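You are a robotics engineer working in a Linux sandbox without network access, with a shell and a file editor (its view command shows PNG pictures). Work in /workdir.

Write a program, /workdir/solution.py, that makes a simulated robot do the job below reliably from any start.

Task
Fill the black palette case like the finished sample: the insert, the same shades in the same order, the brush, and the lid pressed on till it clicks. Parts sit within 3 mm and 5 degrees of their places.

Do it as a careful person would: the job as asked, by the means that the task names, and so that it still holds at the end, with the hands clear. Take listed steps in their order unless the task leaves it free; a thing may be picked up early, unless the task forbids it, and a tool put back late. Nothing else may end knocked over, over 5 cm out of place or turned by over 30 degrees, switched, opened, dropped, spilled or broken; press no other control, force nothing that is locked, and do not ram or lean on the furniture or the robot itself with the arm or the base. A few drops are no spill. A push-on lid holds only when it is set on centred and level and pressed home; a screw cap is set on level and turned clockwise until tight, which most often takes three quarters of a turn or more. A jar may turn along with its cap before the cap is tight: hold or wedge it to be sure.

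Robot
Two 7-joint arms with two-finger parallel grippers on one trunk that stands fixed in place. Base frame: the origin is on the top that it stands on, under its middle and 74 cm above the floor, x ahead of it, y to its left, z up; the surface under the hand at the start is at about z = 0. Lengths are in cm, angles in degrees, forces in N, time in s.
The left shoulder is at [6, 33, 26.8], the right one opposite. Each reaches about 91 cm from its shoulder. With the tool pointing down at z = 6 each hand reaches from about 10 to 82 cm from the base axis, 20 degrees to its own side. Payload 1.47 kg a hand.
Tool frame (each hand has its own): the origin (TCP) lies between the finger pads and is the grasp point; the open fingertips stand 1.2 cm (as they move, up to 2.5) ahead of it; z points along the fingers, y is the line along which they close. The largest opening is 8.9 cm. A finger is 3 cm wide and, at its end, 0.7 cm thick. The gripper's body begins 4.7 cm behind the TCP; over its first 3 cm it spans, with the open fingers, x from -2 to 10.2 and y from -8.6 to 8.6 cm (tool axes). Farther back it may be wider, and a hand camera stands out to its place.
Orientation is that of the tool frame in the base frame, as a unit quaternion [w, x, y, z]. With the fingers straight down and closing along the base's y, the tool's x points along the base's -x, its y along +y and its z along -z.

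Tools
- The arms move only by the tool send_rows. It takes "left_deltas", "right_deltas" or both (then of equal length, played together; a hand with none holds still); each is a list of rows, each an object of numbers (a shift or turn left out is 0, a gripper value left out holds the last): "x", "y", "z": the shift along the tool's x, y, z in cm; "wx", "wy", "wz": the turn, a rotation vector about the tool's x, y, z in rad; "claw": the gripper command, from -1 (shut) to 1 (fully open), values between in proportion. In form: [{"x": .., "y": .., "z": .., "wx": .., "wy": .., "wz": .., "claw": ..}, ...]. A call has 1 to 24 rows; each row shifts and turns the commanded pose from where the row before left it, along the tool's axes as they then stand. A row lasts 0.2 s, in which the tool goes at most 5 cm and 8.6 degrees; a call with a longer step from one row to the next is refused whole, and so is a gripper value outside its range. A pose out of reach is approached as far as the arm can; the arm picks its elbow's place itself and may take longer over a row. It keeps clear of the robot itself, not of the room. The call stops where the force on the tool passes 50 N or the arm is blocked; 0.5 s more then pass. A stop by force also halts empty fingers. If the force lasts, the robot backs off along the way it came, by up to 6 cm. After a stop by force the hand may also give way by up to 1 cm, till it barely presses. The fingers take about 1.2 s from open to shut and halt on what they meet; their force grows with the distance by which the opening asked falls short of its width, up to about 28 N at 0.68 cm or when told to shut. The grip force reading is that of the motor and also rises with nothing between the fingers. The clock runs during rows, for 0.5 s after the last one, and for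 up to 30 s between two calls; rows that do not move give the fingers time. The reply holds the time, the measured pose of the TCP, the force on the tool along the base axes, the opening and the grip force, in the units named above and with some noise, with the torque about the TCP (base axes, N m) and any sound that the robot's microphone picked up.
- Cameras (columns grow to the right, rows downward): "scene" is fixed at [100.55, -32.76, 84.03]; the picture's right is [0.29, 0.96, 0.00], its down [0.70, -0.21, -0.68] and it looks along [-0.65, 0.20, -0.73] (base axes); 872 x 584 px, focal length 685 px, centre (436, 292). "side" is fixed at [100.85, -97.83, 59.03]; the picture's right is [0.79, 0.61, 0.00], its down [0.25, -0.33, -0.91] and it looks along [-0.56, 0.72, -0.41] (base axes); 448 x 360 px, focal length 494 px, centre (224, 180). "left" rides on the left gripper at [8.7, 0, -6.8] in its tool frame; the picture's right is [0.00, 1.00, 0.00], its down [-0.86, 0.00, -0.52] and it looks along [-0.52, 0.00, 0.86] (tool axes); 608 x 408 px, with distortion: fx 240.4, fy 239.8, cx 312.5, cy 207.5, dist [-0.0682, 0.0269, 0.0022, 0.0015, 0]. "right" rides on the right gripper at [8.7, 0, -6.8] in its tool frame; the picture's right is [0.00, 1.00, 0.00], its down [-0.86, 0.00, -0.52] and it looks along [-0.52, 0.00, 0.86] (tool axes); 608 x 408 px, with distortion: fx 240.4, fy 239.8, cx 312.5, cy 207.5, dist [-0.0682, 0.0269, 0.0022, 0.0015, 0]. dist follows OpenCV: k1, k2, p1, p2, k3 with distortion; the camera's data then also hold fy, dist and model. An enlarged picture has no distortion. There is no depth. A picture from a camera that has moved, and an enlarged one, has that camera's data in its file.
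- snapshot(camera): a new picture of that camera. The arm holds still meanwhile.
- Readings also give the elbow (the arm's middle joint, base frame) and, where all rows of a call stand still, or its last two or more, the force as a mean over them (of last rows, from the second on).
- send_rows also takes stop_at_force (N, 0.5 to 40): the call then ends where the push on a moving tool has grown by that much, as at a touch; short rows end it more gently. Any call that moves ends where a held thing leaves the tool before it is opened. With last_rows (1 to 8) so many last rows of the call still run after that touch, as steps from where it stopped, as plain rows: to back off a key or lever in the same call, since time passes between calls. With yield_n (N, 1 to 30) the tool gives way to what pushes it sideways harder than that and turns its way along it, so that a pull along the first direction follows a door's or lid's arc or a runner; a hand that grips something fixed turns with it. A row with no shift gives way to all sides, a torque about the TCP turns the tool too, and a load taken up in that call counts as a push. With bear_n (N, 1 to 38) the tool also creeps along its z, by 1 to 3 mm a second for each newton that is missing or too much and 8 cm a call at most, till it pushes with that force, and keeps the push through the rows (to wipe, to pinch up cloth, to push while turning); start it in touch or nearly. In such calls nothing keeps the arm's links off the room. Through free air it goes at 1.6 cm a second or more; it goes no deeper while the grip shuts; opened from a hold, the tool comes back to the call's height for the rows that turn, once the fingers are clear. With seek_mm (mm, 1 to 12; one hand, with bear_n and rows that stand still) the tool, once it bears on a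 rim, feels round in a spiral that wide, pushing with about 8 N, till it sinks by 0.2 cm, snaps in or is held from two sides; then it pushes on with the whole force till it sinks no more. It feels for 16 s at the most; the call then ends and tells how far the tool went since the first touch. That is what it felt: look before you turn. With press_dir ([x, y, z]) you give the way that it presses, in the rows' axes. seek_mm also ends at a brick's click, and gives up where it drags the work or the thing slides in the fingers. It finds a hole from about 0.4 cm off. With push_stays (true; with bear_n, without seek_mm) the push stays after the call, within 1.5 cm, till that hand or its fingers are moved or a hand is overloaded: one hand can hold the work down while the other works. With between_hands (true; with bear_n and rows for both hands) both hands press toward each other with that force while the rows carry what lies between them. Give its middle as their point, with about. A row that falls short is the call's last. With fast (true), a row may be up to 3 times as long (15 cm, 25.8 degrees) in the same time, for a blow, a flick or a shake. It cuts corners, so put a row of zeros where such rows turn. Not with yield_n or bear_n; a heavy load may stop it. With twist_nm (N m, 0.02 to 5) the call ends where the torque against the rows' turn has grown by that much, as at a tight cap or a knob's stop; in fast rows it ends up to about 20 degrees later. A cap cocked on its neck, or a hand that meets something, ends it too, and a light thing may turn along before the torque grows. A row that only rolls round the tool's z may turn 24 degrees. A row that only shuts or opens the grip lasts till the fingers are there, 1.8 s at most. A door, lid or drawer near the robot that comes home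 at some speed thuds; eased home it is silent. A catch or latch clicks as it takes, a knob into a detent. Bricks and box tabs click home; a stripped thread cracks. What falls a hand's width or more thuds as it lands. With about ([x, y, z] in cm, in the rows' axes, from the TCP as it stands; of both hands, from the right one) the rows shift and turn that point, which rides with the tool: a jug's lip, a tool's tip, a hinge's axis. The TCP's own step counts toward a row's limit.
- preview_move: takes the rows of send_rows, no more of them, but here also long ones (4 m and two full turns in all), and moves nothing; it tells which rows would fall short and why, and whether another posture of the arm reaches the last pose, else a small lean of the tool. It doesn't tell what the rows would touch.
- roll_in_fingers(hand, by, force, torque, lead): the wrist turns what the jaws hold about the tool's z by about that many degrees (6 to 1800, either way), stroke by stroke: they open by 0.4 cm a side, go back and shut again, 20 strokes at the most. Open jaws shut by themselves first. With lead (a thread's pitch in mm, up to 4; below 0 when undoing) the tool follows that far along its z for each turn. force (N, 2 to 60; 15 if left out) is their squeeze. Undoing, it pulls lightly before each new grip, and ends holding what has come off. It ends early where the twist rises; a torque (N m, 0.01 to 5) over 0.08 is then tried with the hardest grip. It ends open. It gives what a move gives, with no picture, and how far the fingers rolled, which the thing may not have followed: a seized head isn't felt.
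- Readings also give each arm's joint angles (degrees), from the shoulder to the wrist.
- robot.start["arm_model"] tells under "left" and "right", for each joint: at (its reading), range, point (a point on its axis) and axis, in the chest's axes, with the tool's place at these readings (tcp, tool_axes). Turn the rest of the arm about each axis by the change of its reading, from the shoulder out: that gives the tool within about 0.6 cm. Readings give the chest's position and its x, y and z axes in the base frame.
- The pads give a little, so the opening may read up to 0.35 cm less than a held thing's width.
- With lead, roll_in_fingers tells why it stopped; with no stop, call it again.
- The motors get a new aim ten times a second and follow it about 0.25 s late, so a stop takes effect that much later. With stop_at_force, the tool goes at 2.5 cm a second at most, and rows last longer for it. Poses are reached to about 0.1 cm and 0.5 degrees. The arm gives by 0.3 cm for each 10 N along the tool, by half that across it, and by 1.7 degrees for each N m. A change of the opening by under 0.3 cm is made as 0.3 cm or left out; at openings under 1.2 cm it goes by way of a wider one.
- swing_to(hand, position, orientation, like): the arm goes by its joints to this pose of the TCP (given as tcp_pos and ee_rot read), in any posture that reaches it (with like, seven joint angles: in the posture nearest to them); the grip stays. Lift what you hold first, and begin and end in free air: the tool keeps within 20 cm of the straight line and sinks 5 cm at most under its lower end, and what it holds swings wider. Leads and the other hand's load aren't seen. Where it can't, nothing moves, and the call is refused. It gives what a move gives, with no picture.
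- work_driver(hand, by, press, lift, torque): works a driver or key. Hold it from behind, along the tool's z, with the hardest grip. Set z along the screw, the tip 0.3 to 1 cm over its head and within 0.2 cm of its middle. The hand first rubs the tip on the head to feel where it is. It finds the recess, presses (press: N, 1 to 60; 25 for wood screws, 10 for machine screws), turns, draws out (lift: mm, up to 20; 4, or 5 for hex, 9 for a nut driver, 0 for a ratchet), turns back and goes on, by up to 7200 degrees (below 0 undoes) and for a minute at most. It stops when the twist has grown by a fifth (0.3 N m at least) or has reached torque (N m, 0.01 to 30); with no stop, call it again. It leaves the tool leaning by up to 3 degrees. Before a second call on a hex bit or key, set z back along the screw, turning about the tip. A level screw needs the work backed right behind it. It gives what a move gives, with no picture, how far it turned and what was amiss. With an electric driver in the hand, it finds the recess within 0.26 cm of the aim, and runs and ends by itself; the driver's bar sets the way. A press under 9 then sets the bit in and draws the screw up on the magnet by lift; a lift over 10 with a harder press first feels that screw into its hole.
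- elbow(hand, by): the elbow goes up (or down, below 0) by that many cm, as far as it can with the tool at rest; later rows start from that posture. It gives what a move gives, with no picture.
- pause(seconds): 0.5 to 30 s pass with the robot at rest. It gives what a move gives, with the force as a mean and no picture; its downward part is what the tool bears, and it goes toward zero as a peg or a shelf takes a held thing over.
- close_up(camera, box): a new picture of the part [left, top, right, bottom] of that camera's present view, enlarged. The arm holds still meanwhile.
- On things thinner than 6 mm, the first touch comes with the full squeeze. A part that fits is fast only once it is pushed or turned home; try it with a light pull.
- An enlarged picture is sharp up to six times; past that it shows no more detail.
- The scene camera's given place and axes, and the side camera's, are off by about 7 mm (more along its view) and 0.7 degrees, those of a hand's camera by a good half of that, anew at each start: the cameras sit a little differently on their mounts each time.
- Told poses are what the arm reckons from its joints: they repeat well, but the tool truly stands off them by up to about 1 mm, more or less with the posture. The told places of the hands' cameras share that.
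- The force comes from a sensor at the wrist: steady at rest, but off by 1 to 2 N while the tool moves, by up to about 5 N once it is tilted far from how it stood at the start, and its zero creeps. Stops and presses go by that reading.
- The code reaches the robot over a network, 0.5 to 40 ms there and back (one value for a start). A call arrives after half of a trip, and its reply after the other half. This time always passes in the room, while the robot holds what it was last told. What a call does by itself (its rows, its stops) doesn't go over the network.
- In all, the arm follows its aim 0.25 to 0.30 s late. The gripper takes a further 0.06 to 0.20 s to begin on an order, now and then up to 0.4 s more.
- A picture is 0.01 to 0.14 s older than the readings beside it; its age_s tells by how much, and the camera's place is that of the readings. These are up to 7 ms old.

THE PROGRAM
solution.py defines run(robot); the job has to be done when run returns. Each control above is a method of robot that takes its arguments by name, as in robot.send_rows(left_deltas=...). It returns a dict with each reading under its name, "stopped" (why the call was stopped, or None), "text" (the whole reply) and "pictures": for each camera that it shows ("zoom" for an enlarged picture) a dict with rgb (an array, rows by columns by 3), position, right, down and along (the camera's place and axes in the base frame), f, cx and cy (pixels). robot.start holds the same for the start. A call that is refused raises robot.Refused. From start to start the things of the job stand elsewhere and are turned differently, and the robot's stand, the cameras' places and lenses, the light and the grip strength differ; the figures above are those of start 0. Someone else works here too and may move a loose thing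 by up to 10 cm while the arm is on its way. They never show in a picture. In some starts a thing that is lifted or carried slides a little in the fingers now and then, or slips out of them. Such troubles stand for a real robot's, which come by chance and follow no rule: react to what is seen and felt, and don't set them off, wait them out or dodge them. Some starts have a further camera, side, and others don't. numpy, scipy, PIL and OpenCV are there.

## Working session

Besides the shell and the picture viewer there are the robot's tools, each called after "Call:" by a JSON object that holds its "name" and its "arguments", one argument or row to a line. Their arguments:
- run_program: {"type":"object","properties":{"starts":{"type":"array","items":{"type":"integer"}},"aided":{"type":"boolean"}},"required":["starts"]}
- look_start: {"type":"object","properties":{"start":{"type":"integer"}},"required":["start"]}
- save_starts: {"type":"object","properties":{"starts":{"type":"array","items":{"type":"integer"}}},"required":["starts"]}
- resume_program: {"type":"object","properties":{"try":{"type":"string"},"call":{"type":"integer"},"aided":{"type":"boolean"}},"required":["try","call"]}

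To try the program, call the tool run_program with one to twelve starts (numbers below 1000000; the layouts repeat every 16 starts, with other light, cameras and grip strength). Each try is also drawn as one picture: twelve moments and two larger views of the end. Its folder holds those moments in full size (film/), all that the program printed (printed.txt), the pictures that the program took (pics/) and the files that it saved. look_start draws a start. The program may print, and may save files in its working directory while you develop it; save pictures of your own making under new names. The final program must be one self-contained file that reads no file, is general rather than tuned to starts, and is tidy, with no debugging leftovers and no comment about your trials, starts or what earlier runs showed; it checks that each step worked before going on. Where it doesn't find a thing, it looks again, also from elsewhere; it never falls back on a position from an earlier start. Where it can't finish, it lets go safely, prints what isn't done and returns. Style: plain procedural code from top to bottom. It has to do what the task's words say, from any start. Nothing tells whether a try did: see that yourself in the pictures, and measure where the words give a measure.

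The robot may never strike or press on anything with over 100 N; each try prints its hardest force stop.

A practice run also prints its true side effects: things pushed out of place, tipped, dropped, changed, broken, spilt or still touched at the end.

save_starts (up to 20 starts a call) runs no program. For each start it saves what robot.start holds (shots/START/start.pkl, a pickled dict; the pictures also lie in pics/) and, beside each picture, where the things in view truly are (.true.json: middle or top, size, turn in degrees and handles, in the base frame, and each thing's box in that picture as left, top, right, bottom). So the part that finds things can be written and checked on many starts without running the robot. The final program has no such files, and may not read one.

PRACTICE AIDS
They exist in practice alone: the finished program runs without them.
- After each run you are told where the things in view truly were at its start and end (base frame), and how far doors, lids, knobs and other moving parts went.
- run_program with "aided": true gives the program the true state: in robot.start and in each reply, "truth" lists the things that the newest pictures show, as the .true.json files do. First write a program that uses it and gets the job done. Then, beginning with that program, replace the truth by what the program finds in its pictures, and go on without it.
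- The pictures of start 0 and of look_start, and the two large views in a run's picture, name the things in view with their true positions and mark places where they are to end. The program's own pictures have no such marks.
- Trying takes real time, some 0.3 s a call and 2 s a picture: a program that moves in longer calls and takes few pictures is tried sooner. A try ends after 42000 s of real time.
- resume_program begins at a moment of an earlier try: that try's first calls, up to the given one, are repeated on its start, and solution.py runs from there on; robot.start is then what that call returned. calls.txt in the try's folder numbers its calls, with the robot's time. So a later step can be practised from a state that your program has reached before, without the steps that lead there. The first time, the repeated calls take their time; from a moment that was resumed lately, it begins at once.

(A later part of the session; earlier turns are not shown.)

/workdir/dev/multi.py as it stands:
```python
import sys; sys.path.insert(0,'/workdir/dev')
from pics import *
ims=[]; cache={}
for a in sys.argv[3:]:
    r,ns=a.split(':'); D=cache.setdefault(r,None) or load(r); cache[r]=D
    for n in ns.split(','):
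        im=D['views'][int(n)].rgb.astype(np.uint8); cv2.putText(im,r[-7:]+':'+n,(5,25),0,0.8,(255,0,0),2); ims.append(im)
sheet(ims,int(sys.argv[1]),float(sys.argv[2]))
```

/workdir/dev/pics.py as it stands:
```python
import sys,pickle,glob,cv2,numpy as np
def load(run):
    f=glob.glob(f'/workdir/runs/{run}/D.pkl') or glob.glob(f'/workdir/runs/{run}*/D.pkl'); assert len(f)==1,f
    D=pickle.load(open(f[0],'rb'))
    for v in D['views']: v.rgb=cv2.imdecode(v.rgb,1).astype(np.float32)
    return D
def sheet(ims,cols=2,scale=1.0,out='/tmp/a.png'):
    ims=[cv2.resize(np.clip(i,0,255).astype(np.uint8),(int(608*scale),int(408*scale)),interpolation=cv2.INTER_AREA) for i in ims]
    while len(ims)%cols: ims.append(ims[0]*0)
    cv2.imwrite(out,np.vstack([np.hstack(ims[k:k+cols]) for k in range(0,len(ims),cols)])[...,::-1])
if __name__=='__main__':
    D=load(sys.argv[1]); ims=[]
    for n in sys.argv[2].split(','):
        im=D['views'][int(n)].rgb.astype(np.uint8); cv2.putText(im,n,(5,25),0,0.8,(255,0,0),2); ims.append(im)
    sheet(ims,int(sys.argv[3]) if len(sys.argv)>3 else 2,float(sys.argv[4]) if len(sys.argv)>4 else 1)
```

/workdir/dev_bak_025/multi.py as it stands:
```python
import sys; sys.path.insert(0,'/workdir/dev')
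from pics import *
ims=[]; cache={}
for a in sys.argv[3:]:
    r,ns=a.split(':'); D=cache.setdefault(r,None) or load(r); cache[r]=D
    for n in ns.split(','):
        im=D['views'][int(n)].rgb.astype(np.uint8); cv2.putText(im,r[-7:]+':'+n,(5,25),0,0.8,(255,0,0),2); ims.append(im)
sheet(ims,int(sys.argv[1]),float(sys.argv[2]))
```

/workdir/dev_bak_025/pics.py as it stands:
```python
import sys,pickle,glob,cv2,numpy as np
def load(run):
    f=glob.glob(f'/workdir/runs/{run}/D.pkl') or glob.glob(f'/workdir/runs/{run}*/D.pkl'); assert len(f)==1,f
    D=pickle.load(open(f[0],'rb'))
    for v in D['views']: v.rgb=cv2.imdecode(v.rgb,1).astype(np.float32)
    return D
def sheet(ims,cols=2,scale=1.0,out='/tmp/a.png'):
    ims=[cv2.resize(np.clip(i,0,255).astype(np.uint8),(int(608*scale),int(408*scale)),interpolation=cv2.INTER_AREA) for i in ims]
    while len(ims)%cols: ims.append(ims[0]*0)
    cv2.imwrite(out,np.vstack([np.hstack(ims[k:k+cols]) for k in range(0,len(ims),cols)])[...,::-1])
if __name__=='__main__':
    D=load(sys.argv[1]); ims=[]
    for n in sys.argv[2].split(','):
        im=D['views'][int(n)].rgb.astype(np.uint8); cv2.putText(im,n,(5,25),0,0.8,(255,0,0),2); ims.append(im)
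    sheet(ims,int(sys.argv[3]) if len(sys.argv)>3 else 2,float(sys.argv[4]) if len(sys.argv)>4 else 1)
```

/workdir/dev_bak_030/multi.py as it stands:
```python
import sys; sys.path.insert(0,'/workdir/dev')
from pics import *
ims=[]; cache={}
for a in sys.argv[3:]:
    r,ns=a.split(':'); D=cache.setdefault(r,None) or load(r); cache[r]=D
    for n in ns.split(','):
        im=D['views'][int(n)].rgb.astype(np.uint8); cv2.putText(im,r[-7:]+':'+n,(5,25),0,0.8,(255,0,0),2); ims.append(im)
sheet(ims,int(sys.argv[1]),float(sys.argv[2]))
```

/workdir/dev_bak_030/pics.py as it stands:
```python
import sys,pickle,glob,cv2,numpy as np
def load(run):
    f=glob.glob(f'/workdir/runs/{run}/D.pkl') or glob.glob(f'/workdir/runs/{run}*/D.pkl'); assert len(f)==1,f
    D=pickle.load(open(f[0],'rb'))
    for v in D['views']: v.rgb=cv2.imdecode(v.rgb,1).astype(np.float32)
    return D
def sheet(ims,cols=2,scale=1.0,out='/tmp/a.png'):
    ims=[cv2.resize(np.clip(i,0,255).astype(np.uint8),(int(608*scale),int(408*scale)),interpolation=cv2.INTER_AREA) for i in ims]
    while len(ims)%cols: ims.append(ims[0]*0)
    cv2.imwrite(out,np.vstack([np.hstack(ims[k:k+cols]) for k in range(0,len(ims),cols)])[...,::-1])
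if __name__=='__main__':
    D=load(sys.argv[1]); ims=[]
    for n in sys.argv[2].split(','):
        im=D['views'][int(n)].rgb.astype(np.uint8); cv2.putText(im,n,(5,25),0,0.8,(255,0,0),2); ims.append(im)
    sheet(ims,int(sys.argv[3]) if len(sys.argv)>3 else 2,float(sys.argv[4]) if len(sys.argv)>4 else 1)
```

Call:
{"name": "run_program", "arguments": {
  "starts": [64,65,66,67,68,69,70,71,72,73,74,75]
}}

```text
start 64: the program ran to its end; ended at 745 s after 706 calls; force stops 0; side effects: none; picture: runs/032_start64/film.png
truly, at the start (base frame, cm): palette insert middle [22.3, 5.8, 1.5], turned -42.0 degrees; pink eyeshadow middle [52.6, -37.2, 2.3], turned 135.0 degrees; cream eyeshadow middle [44.4, -29.1, 2.3], turned 135.0 degrees; purple eyeshadow middle [62.4, -27.3, 2.3], turned 135.0 degrees; orange eyeshadow middle [54.3, -19.2, 2.3], turned 135.0 degrees; brown eyeshadow middle [53.5, -28.3, 2.3], turned 135.0 degrees; eye brush middle [30.6, 6.6, 2.1], turned 135.0 degrees; palette lid middle [13.7, -6.2, 1.4], turned 43.0 degrees; finished sample middle [30.1, -23.6, 3.9], turned 135.0 degrees; green eyeshadow middle [49.4, -24.2, 2.3], turned 135.0 degrees; blue eyeshadow middle [48.5, -33.2, 2.3], turned 135.0 degrees; palette case middle [37.7, -16.0, 1.5], turned 135.0 degrees; palette kit board middle [38.4, -15.3, 1.1], turned 135.0 degrees
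truly, at the end (base frame, cm): palette insert middle [37.9, -16.0, 1.9], turned 135.0 degrees; pink eyeshadow middle [41.7, -21.0, 2.2], turned 135.0 degrees; cream eyeshadow middle [39.5, -18.8, 2.2], turned 135.0 degrees; purple eyeshadow middle [37.4, -16.6, 2.2], turned 135.0 degrees; orange eyeshadow middle [35.2, -14.4, 2.2], turned 135.0 degrees; brown eyeshadow middle [32.9, -12.3, 2.2], turned -43.0 degrees; eye brush middle [39.0, -14.9, 2.3], turned 135.0 degrees; palette lid middle [37.8, -16.0, 2.5], turned -45.0 degrees; palette case middle [37.8, -16.0, 1.5], turned 135.0 degrees; finished sample middle [30.2, -23.6, 3.9], turned 135.0 degrees; palette kit board middle [38.4, -15.3, 1.1], turned 135.0 degrees; green eyeshadow middle [49.4, -24.2, 2.3], turned 135.0 degrees; blue eyeshadow middle [48.5, -33.2, 2.3], turned 135.0 degrees
Done: the case is filled like the sample and its lid has clicked shut.

start 65: the program ran to its end; ended at 885 s after 812 calls; force stops 0; side effects: none; picture: runs/032_start65/film.png
truly, at the start (base frame, cm): palette insert middle [28.5, -2.6, 1.5], turned 135.0 degrees; pink eyeshadow middle [56.1, -40.8, 2.3], turned 135.0 degrees; cream eyeshadow middle [48.0, -32.6, 2.3], turned 135.0 degrees; purple eyeshadow middle [66.0, -30.9, 2.3], turned 135.0 degrees; orange eyeshadow middle [57.9, -22.7, 2.3], turned 135.0 degrees; brown eyeshadow middle [57.0, -31.8, 2.3], turned 135.0 degrees; eye brush middle [34.2, 3.1, 2.1], turned 135.0 degrees; palette lid middle [23.8, -17.5, 1.4], turned 46.0 degrees; blue eyeshadow middle [52.1, -36.7, 2.3], turned 135.0 degrees; green eyeshadow middle [52.9, -27.7, 2.3], turned 135.0 degrees; finished sample middle [33.7, -27.1, 3.9], turned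 135.0 degrees; palette case middle [41.2, -19.6, 1.5], turned 135.0 degrees; palette kit board middle [41.9, -18.9, 1.1], turned 135.0 degrees
truly, at the end (base frame, cm): palette insert middle [41.3, -19.4, 1.8], turned 135.0 degrees; pink eyeshadow middle [45.1, -24.4, 2.2], turned 135.0 degrees; cream eyeshadow middle [43.0, -22.2, 2.2], turned 135.0 degrees; purple eyeshadow middle [40.7, -20.0, 2.2], turned 135.0 degrees; orange eyeshadow middle [38.5, -17.8, 2.2], turned 135.0 degrees; brown eyeshadow middle [36.3, -15.6, 2.2], turned 135.0 degrees; eye brush middle [42.4, -18.2, 2.3], turned 135.0 degrees; palette lid middle [41.3, -19.5, 2.5], turned -45.0 degrees; palette case middle [41.3, -19.5, 1.5], turned 135.0 degrees; finished sample middle [33.8, -27.1, 3.9], turned 135.0 degrees; palette kit board middle [42.0, -18.8, 1.1], turned 135.0 degrees; green eyeshadow middle [53.0, -27.7, 2.3], turned 135.0 degrees; blue eyeshadow middle [52.1, -36.7, 2.3], turned 135.0 degrees
Done: the case is filled like the sample and its lid has clicked shut.

start 66: the program ran to its end; ended at 745 s after 703 calls; force stops 0; side effects: none; picture: runs/032_start66/film.png
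truly, at the start (base frame, cm): palette insert middle [25.0, 0.9, 1.5], turned 135.0 degrees; pink eyeshadow middle [52.6, -37.2, 2.3], turned 135.0 degrees; cream eyeshadow middle [44.4, -29.1, 2.3], turned 135.0 degrees; purple eyeshadow middle [62.4, -27.3, 2.3], turned 135.0 degrees; orange eyeshadow middle [54.3, -19.2, 2.3], turned 135.0 degrees; brown eyeshadow middle [53.5, -28.3, 2.3], turned 135.0 degrees; eye brush middle [30.6, 6.6, 2.1], turned 135.0 degrees; palette lid middle [15.7, -6.5, 1.4], turned -42.0 degrees; finished sample middle [30.1, -23.6, 3.9], turned 135.0 degrees; green eyeshadow middle [49.4, -24.2, 2.3], turned 135.0 degrees; blue eyeshadow middle [48.5, -33.2, 2.3], turned 135.0 degrees; palette case middle [37.7, -16.0, 1.5], turned 135.0 degrees; palette kit board middle [38.4, -15.3, 1.1], turned 135.0 degrees
truly, at the end (base frame, cm): palette insert middle [37.7, -15.9, 1.9], turned 135.0 degrees; pink eyeshadow middle [41.5, -20.8, 2.2], turned 135.0 degrees; cream eyeshadow middle [39.3, -18.6, 2.2], turned 135.0 degrees; purple eyeshadow middle [37.2, -16.5, 2.2], turned 135.0 degrees; orange eyeshadow middle [35.0, -14.3, 2.2], turned 135.0 degrees; brown eyeshadow middle [32.8, -12.1, 2.2], turned -46.0 degrees; eye brush middle [38.8, -14.8, 2.3], turned 135.0 degrees; palette lid middle [37.7, -15.9, 2.5], turned 135.0 degrees; palette case middle [37.7, -15.9, 1.5], turned 135.0 degrees; finished sample middle [30.2, -23.6, 3.9], turned 135.0 degrees; palette kit board middle [38.4, -15.3, 1.1], turned 135.0 degrees; green eyeshadow middle [49.4, -24.1, 2.3], turned 135.0 degrees; blue eyeshadow middle [48.5, -33.2, 2.3], turned 135.0 degrees
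Done: the case is filled like the sample and its lid has clicked shut.

start 67: the program ran to its end; ended at 726 s after 707 calls; force stops 0; side effects: none; picture: runs/032_start67/film.png
truly, at the start (base frame, cm): palette insert middle [25.0, 0.9, 1.5], turned 135.0 degrees; pink eyeshadow middle [52.6, -37.2, 2.3], turned 135.0 degrees; cream eyeshadow middle [44.4, -29.1, 2.3], turned 135.0 degrees; purple eyeshadow middle [62.4, -27.3, 2.3], turned 135.0 degrees; orange eyeshadow middle [54.3, -19.2, 2.3], turned 135.0 degrees; brown eyeshadow middle [53.5, -28.3, 2.3], turned 135.0 degrees; eye brush middle [30.6, 6.6, 2.1], turned 135.0 degrees; palette lid middle [15.6, -9.6, 1.4], turned 65.0 degrees; blue eyeshadow middle [48.5, -33.2, 2.3], turned 135.0 degrees; green eyeshadow middle [49.4, -24.2, 2.3], turned 135.0 degrees; finished sample middle [30.1, -23.6, 3.9], turned 135.0 degrees; palette case middle [37.7, -16.0, 1.5], turned 135.0 degrees; palette kit board middle [38.4, -15.3, 1.1], turned 135.0 degrees
truly, at the end (base frame, cm): palette insert middle [37.7, -15.9, 1.9], turned 135.0 degrees; pink eyeshadow middle [41.4, -20.8, 2.2], turned 135.0 degrees; cream eyeshadow middle [39.3, -18.7, 2.2], turned 135.0 degrees; purple eyeshadow middle [37.1, -16.5, 2.2], turned 135.0 degrees; orange eyeshadow middle [34.9, -14.3, 2.2], turned 135.0 degrees; brown eyeshadow middle [32.7, -12.0, 2.2], turned -45.0 degrees; eye brush middle [38.8, -14.7, 2.3], turned 135.0 degrees; palette lid middle [37.7, -16.0, 2.5], turned -45.0 degrees; palette case middle [37.7, -16.0, 1.5], turned 135.0 degrees; finished sample middle [30.2, -23.6, 3.9], turned 135.0 degrees; palette kit board middle [38.4, -15.3, 1.1], turned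 135.0 degrees; green eyeshadow middle [49.4, -24.2, 2.3], turned 135.0 degrees; blue eyeshadow middle [48.5, -33.2, 2.3], turned 135.0 degrees
Done: the case is filled like the sample and its lid has clicked shut.

start 68: the program ran to its end; ended at 704 s after 700 calls; force stops 0; side effects: none; picture: runs/032_start68/film.png
truly, at the start (base frame, cm): palette insert middle [19.0, 5.9, 1.5], turned -66.0 degrees; pink eyeshadow middle [52.6, -37.2, 2.3], turned 135.0 degrees; cream eyeshadow middle [44.4, -29.1, 2.3], turned 135.0 degrees; purple eyeshadow middle [62.4, -27.3, 2.3], turned 135.0 degrees; orange eyeshadow middle [54.3, -19.2, 2.3], turned 135.0 degrees; brown eyeshadow middle [53.5, -28.3, 2.3], turned 135.0 degrees; eye brush middle [30.6, 6.6, 2.1], turned 135.0 degrees; palette lid middle [15.5, -11.2, 1.4], turned 89.0 degrees; blue eyeshadow middle [48.5, -33.2, 2.3], turned 135.0 degrees; green eyeshadow middle [49.4, -24.2, 2.3], turned 135.0 degrees; finished sample middle [30.1, -23.6, 3.9], turned 135.0 degrees; palette case middle [37.7, -16.0, 1.5], turned 135.0 degrees; palette kit board middle [38.4, -15.3, 1.1], turned 135.0 degrees
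truly, at the end (base frame, cm): palette insert middle [37.7, -16.0, 1.8], turned 135.0 degrees; pink eyeshadow middle [41.6, -20.9, 2.2], turned 135.0 degrees; cream eyeshadow middle [39.4, -18.7, 2.2], turned 135.0 degrees; purple eyeshadow middle [37.2, -16.5, 2.2], turned 135.0 degrees; orange eyeshadow middle [35.0, -14.3, 2.2], turned 135.0 degrees; brown eyeshadow middle [32.8, -12.1, 2.2], turned -45.0 degrees; eye brush middle [38.9, -14.9, 2.3], turned 135.0 degrees; palette lid middle [37.7, -16.0, 2.5], turned -45.0 degrees; palette case middle [37.7, -16.0, 1.5], turned 135.0 degrees; finished sample middle [30.2, -23.6, 3.9], turned 135.0 degrees; palette kit board middle [38.4, -15.3, 1.1], turned 135.0 degrees; green eyeshadow middle [49.4, -24.1, 2.3], turned 135.0 degrees; blue eyeshadow middle [48.5, -33.2, 2.3], turned 135.0 degrees
Done: the case is filled like the sample and its lid has clicked shut.

start 69: the program ran to its end; ended at 782 s after 744 calls; force stops 0; side effects: none; picture: runs/032_start69/film.png
truly, at the start (base frame, cm): palette insert middle [20.9, 4.3, 1.5], turned -75.0 degrees; pink eyeshadow middle [52.6, -37.2, 2.3], turned 135.0 degrees; cream eyeshadow middle [44.4, -29.1, 2.3], turned 135.0 degrees; purple eyeshadow middle [62.4, -27.3, 2.3], turned 135.0 degrees; orange eyeshadow middle [54.3, -19.2, 2.3], turned 135.0 degrees; brown eyeshadow middle [53.5, -28.3, 2.3], turned 135.0 degrees; eye brush middle [30.6, 6.6, 2.1], turned 135.0 degrees; palette lid middle [10.4, -8.6, 1.4], turned -127.0 degrees; finished sample middle [30.1, -23.6, 3.9], turned 135.0 degrees; blue eyeshadow middle [48.5, -33.2, 2.3], turned 135.0 degrees; palette case middle [37.7, -16.0, 1.5], turned 135.0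 degrees; green eyeshadow middle [49.4, -24.2, 2.3], turned 135.0 degrees; palette kit board middle [38.4, -15.3, 1.1], turned 135.0 degrees
truly, at the end (base frame, cm): palette insert middle [37.8, -16.0, 1.8], turned 135.0 degrees; pink eyeshadow middle [41.7, -20.9, 2.2], turned 134.0 degrees; cream eyeshadow middle [39.5, -18.7, 2.2], turned 135.0 degrees; purple eyeshadow middle [37.3, -16.6, 2.2], turned 135.0 degrees; orange eyeshadow middle [35.1, -14.4, 2.2], turned 136.0 degrees; brown eyeshadow middle [33.0, -12.2, 2.2], turned -45.0 degrees; eye brush middle [39.0, -15.0, 2.3], turned 135.0 degrees; palette lid middle [37.8, -16.1, 2.5], turned 135.0 degrees; palette case middle [37.8, -16.1, 1.5], turned 135.0 degrees; finished sample middle [30.2, -23.6, 3.9], turned 135.0 degrees; palette kit board middle [38.4, -15.3, 1.1], turned 135.0 degrees; green eyeshadow middle [49.4, -24.2, 2.3], turned 135.0 degrees; blue eyeshadow middle [48.5, -33.2, 2.3], turned 135.0 degrees
Done: the case is filled like the sample and its lid has clicked shut.

start 70: the program ran to its end; ended at 715 s after 710 calls; force stops 0; side effects: none; picture: runs/032_start70/film.png
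truly, at the start (base frame, cm): palette insert middle [23.5, 1.3, 1.5], turned 131.0 degrees; pink eyeshadow middle [52.6, -37.2, 2.3], turned 135.0 degrees; cream eyeshadow middle [44.4, -29.1, 2.3], turned 135.0 degrees; purple eyeshadow middle [62.4, -27.3, 2.3], turned 135.0 degrees; orange eyeshadow middle [54.3, -19.2, 2.3], turned 135.0 degrees; brown eyeshadow middle [53.5, -28.3, 2.3], turned 135.0 degrees; eye brush middle [30.6, 6.6, 2.1], turned 135.0 degrees; palette lid middle [9.6, -10.1, 1.4], turned 57.0 degrees; blue eyeshadow middle [48.5, -33.2, 2.3], turned 135.0 degrees; green eyeshadow middle [49.4, -24.2, 2.3], turned 135.0 degrees; finished sample middle [30.1, -23.6, 3.9], turned 135.0 degrees; palette case middle [37.7, -16.0, 1.5], turned 135.0 degrees; palette kit board middle [38.4, -15.3, 1.1], turned 135.0 degrees
truly, at the end (base frame, cm): palette insert middle [37.7, -16.0, 1.9], turned 135.0 degrees; pink eyeshadow middle [41.5, -20.9, 2.2], turned 134.0 degrees; cream eyeshadow middle [39.3, -18.7, 2.2], turned 136.0 degrees; purple eyeshadow middle [37.2, -16.5, 2.2], turned 135.0 degrees; orange eyeshadow middle [35.0, -14.4, 2.2], turned 136.0 degrees; brown eyeshadow middle [32.7, -12.2, 2.2], turned -44.0 degrees; eye brush middle [39.0, -14.9, 2.3], turned 135.0 degrees; palette lid middle [37.7, -16.0, 2.5], turned -45.0 degrees; palette case middle [37.7, -16.0, 1.5], turned 135.0 degrees; finished sample middle [30.2, -23.6, 3.9], turned 135.0 degrees; palette kit board middle [38.4, -15.3, 1.1], turned 135.0 degrees; green eyeshadow middle [49.4, -24.1, 2.3], turned 135.0 degrees; blue eyeshadow middle [48.5, -33.2, 2.3], turned 135.0 degrees
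Done: the case is filled like the sample and its lid has clicked shut.

start 71: the program ran to its end; ended at 723 s after 699 calls; force stops 0; side effects: none; picture: runs/032_start71/film.png
truly, at the start (base frame, cm): palette insert middle [24.0, 5.5, 1.5], turned -41.0 degrees; pink eyeshadow middle [52.6, -37.2, 2.3], turned 135.0 degrees; cream eyeshadow middle [44.4, -29.1, 2.3], turned 135.0 degrees; purple eyeshadow middle [62.4, -27.3, 2.3], turned 135.0 degrees; orange eyeshadow middle [54.3, -19.2, 2.3], turned 135.0 degrees; brown eyeshadow middle [53.5, -28.3, 2.3], turned 135.0 degrees; eye brush middle [30.6, 6.6, 2.1], turned 135.0 degrees; palette lid middle [18.2, -5.8, 1.4], turned 135.0 degrees; blue eyeshadow middle [48.5, -33.2, 2.3], turned 135.0 degrees; green eyeshadow middle [49.4, -24.2, 2.3], turned 135.0 degrees; finished sample middle [30.1, -23.6, 3.9], turned 135.0 degrees; palette kit board middle [38.4, -15.3, 1.1], turned 135.0 degrees; palette case middle [37.7, -16.0, 1.5], turned 135.0 degrees
truly, at the end (base frame, cm): palette insert middle [37.8, -16.0, 1.9], turned 135.0 degrees; pink eyeshadow middle [41.7, -21.0, 2.2], turned 135.0 degrees; cream eyeshadow middle [39.5, -18.8, 2.2], turned 135.0 degrees; purple eyeshadow middle [37.3, -16.6, 2.2], turned 135.0 degrees; orange eyeshadow middle [35.1, -14.3, 2.2], turned 134.0 degrees; brown eyeshadow middle [32.9, -12.2, 2.2], turned -46.0 degrees; eye brush middle [39.0, -14.9, 2.3], turned 136.0 degrees; palette lid middle [37.8, -16.0, 2.5], turned -45.0 degrees; palette case middle [37.8, -16.0, 1.5], turned 135.0 degrees; finished sample middle [30.2, -23.6, 3.9], turned 135.0 degrees; palette kit board middle [38.4, -15.3, 1.1], turned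 135.0 degrees; green eyeshadow middle [49.4, -24.2, 2.3], turned 135.0 degrees; blue eyeshadow middle [48.5, -33.2, 2.3], turned 135.0 degrees
Done: the case is filled like the sample and its lid has clicked shut.

start 72: the program ran to its end; ended at 706 s after 700 calls; force stops 0; side effects: none; picture: runs/032_start72/film.png
truly, at the start (base frame, cm): palette insert middle [20.2, -1.5, 1.5], turned -3.0 degrees; pink eyeshadow middle [52.6, -37.2, 2.3], turned 135.0 degrees; cream eyeshadow middle [44.4, -29.1, 2.3], turned 135.0 degrees; purple eyeshadow middle [62.4, -27.3, 2.3], turned 135.0 degrees; orange eyeshadow middle [54.3, -19.2, 2.3], turned 135.0 degrees; brown eyeshadow middle [53.5, -28.3, 2.3], turned 135.0 degrees; eye brush middle [30.6, 6.6, 2.1], turned 135.0 degrees; palette lid middle [47.9, -5.5, 1.4], turned 105.0 degrees; blue eyeshadow middle [48.5, -33.2, 2.3], turned 135.0 degrees; green eyeshadow middle [49.4, -24.2, 2.3], turned 135.0 degrees; finished sample middle [30.1, -23.6, 3.9], turned 135.0 degrees; palette case middle [37.7, -16.0, 1.5], turned 135.0 degrees; palette kit board middle [38.4, -15.3, 1.1], turned 135.0 degrees
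truly, at the end (base frame, cm): palette insert middle [37.8, -16.0, 1.9], turned 135.0 degrees; pink eyeshadow middle [41.6, -20.9, 2.2], turned 134.0 degrees; cream eyeshadow middle [39.4, -18.7, 2.2], turned 123.0 degrees; purple eyeshadow middle [37.2, -16.5, 2.2], turned 130.0 degrees; orange eyeshadow middle [35.0, -14.4, 2.2], turned 135.0 degrees; brown eyeshadow middle [32.8, -12.2, 2.2], turned -45.0 degrees; eye brush middle [38.8, -14.8, 2.3], turned 134.0 degrees; palette lid middle [37.7, -16.0, 2.5], turned -45.0 degrees; palette case middle [37.7, -16.0, 1.5], turned 135.0 degrees; finished sample middle [30.1, -23.6, 3.9], turned 135.0 degrees; palette kit board middle [38.4, -15.3, 1.1], turned 135.0 degrees; green eyeshadow middle [49.4, -24.2, 2.3], turned 135.0 degrees; blue eyeshadow middle [48.5, -33.2, 2.3], turned 135.0 degrees
Done: the case is filled like the sample and its lid has clicked shut.

start 73: the program ran to its end; ended at 732 s after 709 calls; force stops 0; side effects: none; picture: runs/032_start73/film.png
truly, at the start (base frame, cm): palette insert middle [40.1, -0.6, 1.5], turned -145.0 degrees; pink eyeshadow middle [52.6, -37.2, 2.3], turned 135.0 degrees; cream eyeshadow middle [44.4, -29.1, 2.3], turned 135.0 degrees; purple eyeshadow middle [62.4, -27.3, 2.3], turned 135.0 degrees; orange eyeshadow middle [54.3, -19.2, 2.3], turned 135.0 degrees; brown eyeshadow middle [53.5, -28.3, 2.3], turned 135.0 degrees; eye brush middle [30.6, 6.6, 2.1], turned 135.0 degrees; palette lid middle [17.6, -11.9, 1.4], turned 40.0 degrees; blue eyeshadow middle [48.5, -33.2, 2.3], turned 135.0 degrees; green eyeshadow middle [49.4, -24.2, 2.3], turned 135.0 degrees; finished sample middle [30.1, -23.6, 3.9], turned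 135.0 degrees; palette case middle [37.7, -16.0, 1.5], turned 135.0 degrees; palette kit board middle [38.4, -15.3, 1.1], turned 135.0 degrees
truly, at the end (base frame, cm): palette insert middle [37.7, -16.0, 1.8], turned 135.0 degrees; pink eyeshadow middle [41.5, -20.9, 2.2], turned 135.0 degrees; cream eyeshadow middle [39.3, -18.8, 2.2], turned 135.0 degrees; purple eyeshadow middle [37.2, -16.6, 2.2], turned 135.0 degrees; orange eyeshadow middle [35.0, -14.4, 2.2], turned 135.0 degrees; brown eyeshadow middle [32.8, -12.2, 2.2], turned -36.0 degrees; eye brush middle [38.8, -14.9, 2.3], turned 135.0 degrees; palette lid middle [37.7, -16.0, 2.5], turned -45.0 degrees; palette case middle [37.7, -16.0, 1.5], turned 135.0 degrees; finished sample middle [30.2, -23.6, 3.9], turned 135.0 degrees; palette kit board middle [38.4, -15.3, 1.1], turned 135.0 degrees; green eyeshadow middle [49.4, -24.1, 2.3], turned 135.0 degrees; blue eyeshadow middle [48.5, -33.2, 2.3], turned 135.0 degrees
Done: the case is filled like the sample and its lid has clicked shut.

start 74: the program ran to its end; ended at 729 s after 701 calls; force stops 0; side effects: none; picture: runs/032_start74/film.png
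truly, at the start (base frame, cm): palette insert middle [25.0, 0.9, 1.5], turned 135.0 degrees; pink eyeshadow middle [52.6, -37.2, 2.3], turned 135.0 degrees; cream eyeshadow middle [44.4, -29.1, 2.3], turned 135.0 degrees; purple eyeshadow middle [62.4, -27.3, 2.3], turned 135.0 degrees; orange eyeshadow middle [54.3, -19.2, 2.3], turned 135.0 degrees; brown eyeshadow middle [53.5, -28.3, 2.3], turned 135.0 degrees; eye brush middle [30.6, 6.6, 2.1], turned 135.0 degrees; palette lid middle [12.2, -8.8, 1.4], turned -118.0 degrees; blue eyeshadow middle [48.5, -33.2, 2.3], turned 135.0 degrees; finished sample middle [30.1, -23.6, 3.9], turned 135.0 degrees; green eyeshadow middle [49.4, -24.2, 2.3], turned 135.0 degrees; palette case middle [37.7, -16.0, 1.5], turned 135.0 degrees; palette kit board middle [38.4, -15.3, 1.1], turned 135.0 degrees
truly, at the end (base frame, cm): palette insert middle [37.7, -16.1, 1.9], turned 135.0 degrees; pink eyeshadow middle [41.6, -21.0, 2.2], turned 132.0 degrees; cream eyeshadow middle [39.4, -18.8, 2.2], turned 134.0 degrees; purple eyeshadow middle [37.2, -16.6, 2.2], turned 133.0 degrees; orange eyeshadow middle [35.0, -14.4, 2.2], turned 129.0 degrees; brown eyeshadow middle [32.7, -12.2, 2.2], turned -49.0 degrees; eye brush middle [38.9, -14.9, 2.3], turned 135.0 degrees; palette lid middle [37.7, -16.1, 2.5], turned 135.0 degrees; palette case middle [37.7, -16.1, 1.5], turned 135.0 degrees; finished sample middle [30.2, -23.6, 3.9], turned 135.0 degrees; palette kit board middle [38.4, -15.3, 1.1], turned 135.0 degrees; green eyeshadow middle [49.4, -24.1, 2.3], turned 135.0 degrees; blue eyeshadow middle [48.6, -33.2, 2.3], turned 135.0 degrees
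Done: the case is filled like the sample and its lid has clicked shut.

start 75: the program ran to its end; ended at 655 s after 545 calls; force stops 0; side effects: none; picture: runs/032_start75/film.png
truly, at the start (base frame, cm): palette insert middle [25.0, 0.9, 1.5], turned 135.0 degrees; pink eyeshadow middle [52.6, -37.2, 2.3], turned 135.0 degrees; cream eyeshadow middle [44.4, -29.1, 2.3], turned 135.0 degrees; purple eyeshadow middle [62.4, -27.3, 2.3], turned 135.0 degrees; orange eyeshadow middle [54.3, -19.2, 2.3], turned 135.0 degrees; brown eyeshadow middle [53.5, -28.3, 2.3], turned 135.0 degrees; eye brush middle [30.6, 6.6, 2.1], turned 135.0 degrees; palette lid middle [18.2, -5.8, 1.4], turned 135.0 degrees; blue eyeshadow middle [48.5, -33.2, 2.3], turned 135.0 degrees; green eyeshadow middle [49.4, -24.2, 2.3], turned 135.0 degrees; palette kit board middle [38.4, -15.3, 1.1], turned 135.0 degrees; palette case middle [37.7, -16.0, 1.5], turned 135.0 degrees; finished sample middle [30.1, -23.6, 3.9], turned 135.0 degrees
truly, at the end (base frame, cm): palette insert middle [37.7, -16.0, 1.9], turned 135.0 degrees; pink eyeshadow middle [41.5, -20.9, 2.2], turned 136.0 degrees; cream eyeshadow middle [39.3, -18.8, 2.2], turned 137.0 degrees; purple eyeshadow middle [62.5, -27.3, 2.3], turned 135.0 degrees; orange eyeshadow middle [54.3, -19.2, 2.3], turned 135.0 degrees; brown eyeshadow middle [53.5, -28.3, 2.3], turned 135.0 degrees; eye brush middle [30.6, 6.6, 2.1], turned 135.0 degrees; palette lid middle [18.3, -5.8, 1.4], turned 135.0 degrees; green eyeshadow middle [49.4, -24.2, 2.3], turned 135.0 degrees; palette case middle [37.7, -16.1, 1.5], turned 135.0 degrees; finished sample middle [30.1, -23.6, 3.9], turned 135.0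 degrees; palette kit board middle [38.4, -15.3, 1.1], turned 135.0 degrees; blue eyeshadow middle [48.5, -33.2, 2.3], turned 135.0 degrees
Stopped: the shade 2 is nowhere to be seen. Not done: shade 2, shade 3, shade 4, shade 5, brush, lid.
```

```bash
cd /workdir && python3 dev/audit.py '032_*' | cut -c1-600; grep '^< plan' runs/032_start75/log.txt | cut -c1-1200; awk '/^> fit_in shade 2/{f=1} f{print}' runs/032_start75/log.txt | grep -E 'fit#|shade|^[<>]' | head -48 | cut -c1-150
```

```text
032_start64 | pans max xy 0.09 z 0.04 t 0.2 | relF 0.8 0.9 1.2 0.9 0.6 0.2 0.2 1.7 | lid 0.78 | 
032_start65 | pans max xy 0.08 z 0.12 t 0.3 | relF 1.3 1.0 0.9 1.2 1.1 1.3 0.9 1.4 1.6 | lid 0.78, lid 0.78 | locate insert: 6 fits; click_lid_shut  False  t811; locate lid: 5 fits
032_start66 | pans max xy 0.15 z 0.10 t 0.2 | relF 0.9 0.4 0.6 0.4 0.5 0.6 1.0 1.3 | lid 0.77 | locate lid: 5 fits
032_start67 | pans max xy 0.19 z 0.14 t 0.3 | relF 0.9 0.7 1.0 1.0 1.4 0.6 0.5 1.1 |  | 
032_start68 | pans max xy 0.09 z 0.09 t 0.3 | relF -0.1 0.8 1.0 0.6 1.0 0.5 0.6 0.5 |  | locate insert: 6 fits
032_start69 | pans max xy 0.13 z 0.08 t 0.3 | relF -0.8 1.0 0.5 0.8 0.3 0.5 0.3 0.2 |  | SLIP in set_in lid; set_in lid False  t681
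032_start70 | pans max xy 0.12 z 0.12 t 0.3 | relF 1.0 0.7 0.2 0.6 0.4 0.6 0.2 1.0 |  | 
032_start71 | pans max xy 0.10 z 0.08 t 1.2 | relF 0.4 0.5 0.9 0.8 0.1 0.7 0.7 0.4 |  | locate lid: 5 fits
032_start72 | pans max xy 0.15 z 0.08 t 0.3 | relF 0.6 0.3 0.7 0.8 0.9 0.2 0.4 0.2 | lid 0.73 | 
032_start73 | pans max xy 0.21 z 0.06 t 0.3 | relF 0.7 0.6 0.5 0.6 0.9 0.3 0.4 0.7 |  | locate lid: 5 fits
032_start74 | pans max xy 0.09 z 0.05 t 0.4 | relF 0.2 0.4 0.4 0.5 0.2 0.8 0.0 0.2 |  | locate insert: 6 fits
032_start75 | pans max xy 0.08 z 0.03 t 0.2 | relF 2.5 0.7 0.2 |  | unreach locate shade 2; unreach locate shade 2
< plan   ('(31.46 -22.32 4.38 y135.0 t35.0)', [('case', '(37.77 -15.95 2.00 y135.0 t0.1)', None), ('insert', '(25.03 0.97 2.00 y136.0 t0.0)', None), ('brush', '(30.73 6.53 2.10 y135.0 t0.0)', None), ('lid', '(18.29 -5.52 1.25 y134.0 t0.0)', None), ('shade 2', '(44.55 -29.10 2.50 y0.0 t0.0)', array([253.94, 253.89, 253.45], dtype=float32)), ('shade 1', '(52.65 -37.20 2.50 y0.0 t0.0)', array([253.83, 209.94, 237.08], dtype=float32)), ('shade 4', '(54.45 -19.05 2.50 y0.0 t0.0)', array([253.82, 163.65,  93.64], dtype=float32)), ('spare pan', '(49.50 -24.00 2.50 y0.0 t0.0)', array([106.95, 202.96, 127.79], dtype=float32)), ('shade 5', '(53.55 -28.20 2.50 y0.0 t0.0)', array([164.03, 112.12,  86.18], dtype=float32)), ('shade 3', '(62.40 -27.30 2.50 y0.0 t0.0)', array([159.43, 102.81, 201.23], dtype=float32)), ('spare pan', '(48.60 -33.15 2.50 y0.0 t0.0)', array([102.71, 154.12, 253.49], dtype=float32))]) t92
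> fit_in shade 2
> locate insert
    fit#31 insert [37] from (37.72 -15.93 2.38 y135.0 t0.4) -> (37.75 -15.93 2.41 y135.0 t0.4) q1.00
    fit#32 insert [37, 38] from (37.75 -15.93 2.41 y135.0 t0.4) -> (37.75 -15.93 2.41 y135.0 t0.4) q1.00
< locate insert  (37.75 -15.93 2.41 y135.0 t0.4) off seat (0.03 0.00 -0.02 y0.0 t0.4) t287
> locate shade 2
    fit#33 pan [39] from (44.55 -29.10 2.50 y0.0 t0.0) -> (44.51 -29.01 2.55 y0.2 t6.6) q0.93
    shade [254. 254. 226.] [254. 254. 253.] 0.09 True
    fit#34 pan [39, 40] from (44.51 -29.01 2.55 y0.2 t6.6) -> (44.52 -29.01 2.55 y0.1 t5.2) q0.82
< locate shade 2  (44.52 -29.01 2.55 y0.1 t5.2) t297
> pick_up shade 2 
< pick_up shade 2  True (0.02 -0.00 1.95 y0.0 t5.2) t310
> set_in shade 2
> measure_load shade 2
    fit#35 pan [41] from (39.25 -18.69 4.08 y-45.1 t5.2) -> (39.27 -18.59 4.08 y-45.1 t0.6) q1.00
    shade [147. 135. 108.] [254. 254. 253.] 0.25 True
< measure_load shade 2 True (-0.05 -0.09 1.96 y0.0 t0.6) t315
> check_base shade 2
    fit#36 insert [42] from (37.75 -15.93 2.41 y135.0 t0.4) -> (37.73 -15.95 2.39 y135.0 t0.4) q1.00
< check_base shade 2 True (37.73 -15.95 2.39 y135.0 t0.4) t316
> let_go 
> clings shade 2
    fit#37 pan [43] from (40.15 -17.94 6.13 y-44.7 t0.6) -> (40.15 -17.94 6.13 y-44.7 t0.6) q0.00
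    fit#38 pan [43] from (38.58 -19.52 6.13 y-44.7 t0.6) -> (38.58 -19.52 6.13 y-44.7 t0.6) q0.00
< clings shade 2 False  t333
< let_go    t333
< set_in shade 2 True  t333
> locate shade 2
    fit#39 pan [44] from (39.34 -18.69 2.40 y135.0 t0.0) -> (39.36 -18.67 2.39 y135.0 t0.2) q1.00
    shade [219. 204. 166.] [254. 254. 253.] 0.20 False
    shade [219. 204. 166.] [254. 254. 253.] 0.20 False
    shade [217. 135. 159.] [254. 254. 253.] 0.34 False
    shade [197. 195. 183.] [254. 254. 253.] 0.08 False
    shade [219. 204. 166.] [254. 254. 253.] 0.20 False
    shade [217. 135. 159.] [254. 254. 253.] 0.34 False
    fit#40 pan [44] from (39.36 -18.67 2.39 y135.0 t0.2) -> (39.36 -18.67 2.38 y135.0 t0.2) q1.00
    shade [219. 204. 166.] [254. 254. 253.] 0.20 False
    fit#41 pan [45] from (39.34 -18.69 2.40 y135.0 t0.0) -> (39.40 -18.75 2.40 y135.0 t0.0) q1.00
    shade [232. 216. 177.] [254. 254. 253.] 0.19 False
    shade [233. 217. 177.] [254. 254. 253.] 0.19 False
    shade [203. 201. 189.] [254. 254. 253.] 0.07 False
    shade [234. 218. 178.] [254. 254. 253.] 0.19 False
    shade [234. 233. 219.] [254. 254. 253.] 0.05 False
    fit#42 pan [45] from (39.40 -18.75 2.40 y135.0 t0.0) -> (39.40 -18.75 2.40 y135.0 t0.0) q1.00
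    shade [232. 216. 177.] [254. 254. 253.] 0.19 False
    shade [254. 140.  70.] [254. 254. 253.] 0.86 False
    shade [254. 140.  69.] [254. 254. 253.] 0.87 False
    shade [ 90. 176. 108.] [254. 254. 253.] 0.48 False
```

```bash
cd /workdir && python3 dev/multi.py 3 0.55 032_start75:39,40,41,44,14,15; grep -E 'match' runs/032_start75/log.txt | cut -c1-250; grep -h '^< plan' runs/0{29,30,31,32}*/log.txt | python3 -c "
import sys,re
for l in sys.stdin:
    c=dict(re.findall(r\"\('(shade \d)', '[^']*', array\(\[([^\]]*)\]\",l))
    print(' | '.join(' '.join('%3.0f'%float(v) for v in c[k].split(',')) for k in ('shade 1','shade 2')))" | sort -k7 -n | awk 'NR<=3||NR>28'
```

```text
   match [[211.0, 143.0, 160.0], [213.0, 201.0, 167.0], [112.0, 86.0, 137.0], [193.0, 111.0, 75.0], [108.0, 85.0, 74.0]] (array([1, 0, 5, 2, 4]), np.float32(35.23251))
   match [[205.0, 138.0, 155.0], [208.0, 196.0, 162.0], [110.0, 86.0, 134.0], [196.0, 112.0, 74.0], [109.0, 86.0, 75.0]] (array([1, 0, 5, 2, 4]), np.float32(33.779045))
   match [[223.0, 151.0, 170.0], [228.0, 215.0, 178.0], [123.0, 95.0, 151.0], [219.0, 126.0, 83.0], [120.0, 95.0, 83.0]] (array([1, 0, 5, 2, 4]), np.float32(36.72373))
225 148 169 | 227 211 178
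216 146 173 | 217 210 186
239 156 178 | 241 226 189
253 187 217 | 253 253 230
245 175 218 | 245 238 231
255 189 223 | 254 254 237
253 197 223 | 253 254 239
253 197 223 | 253 254 239
254 196 225 | 254 254 242
254 210 237 | 254 254 253
254 203 244 | 254 254 254
```

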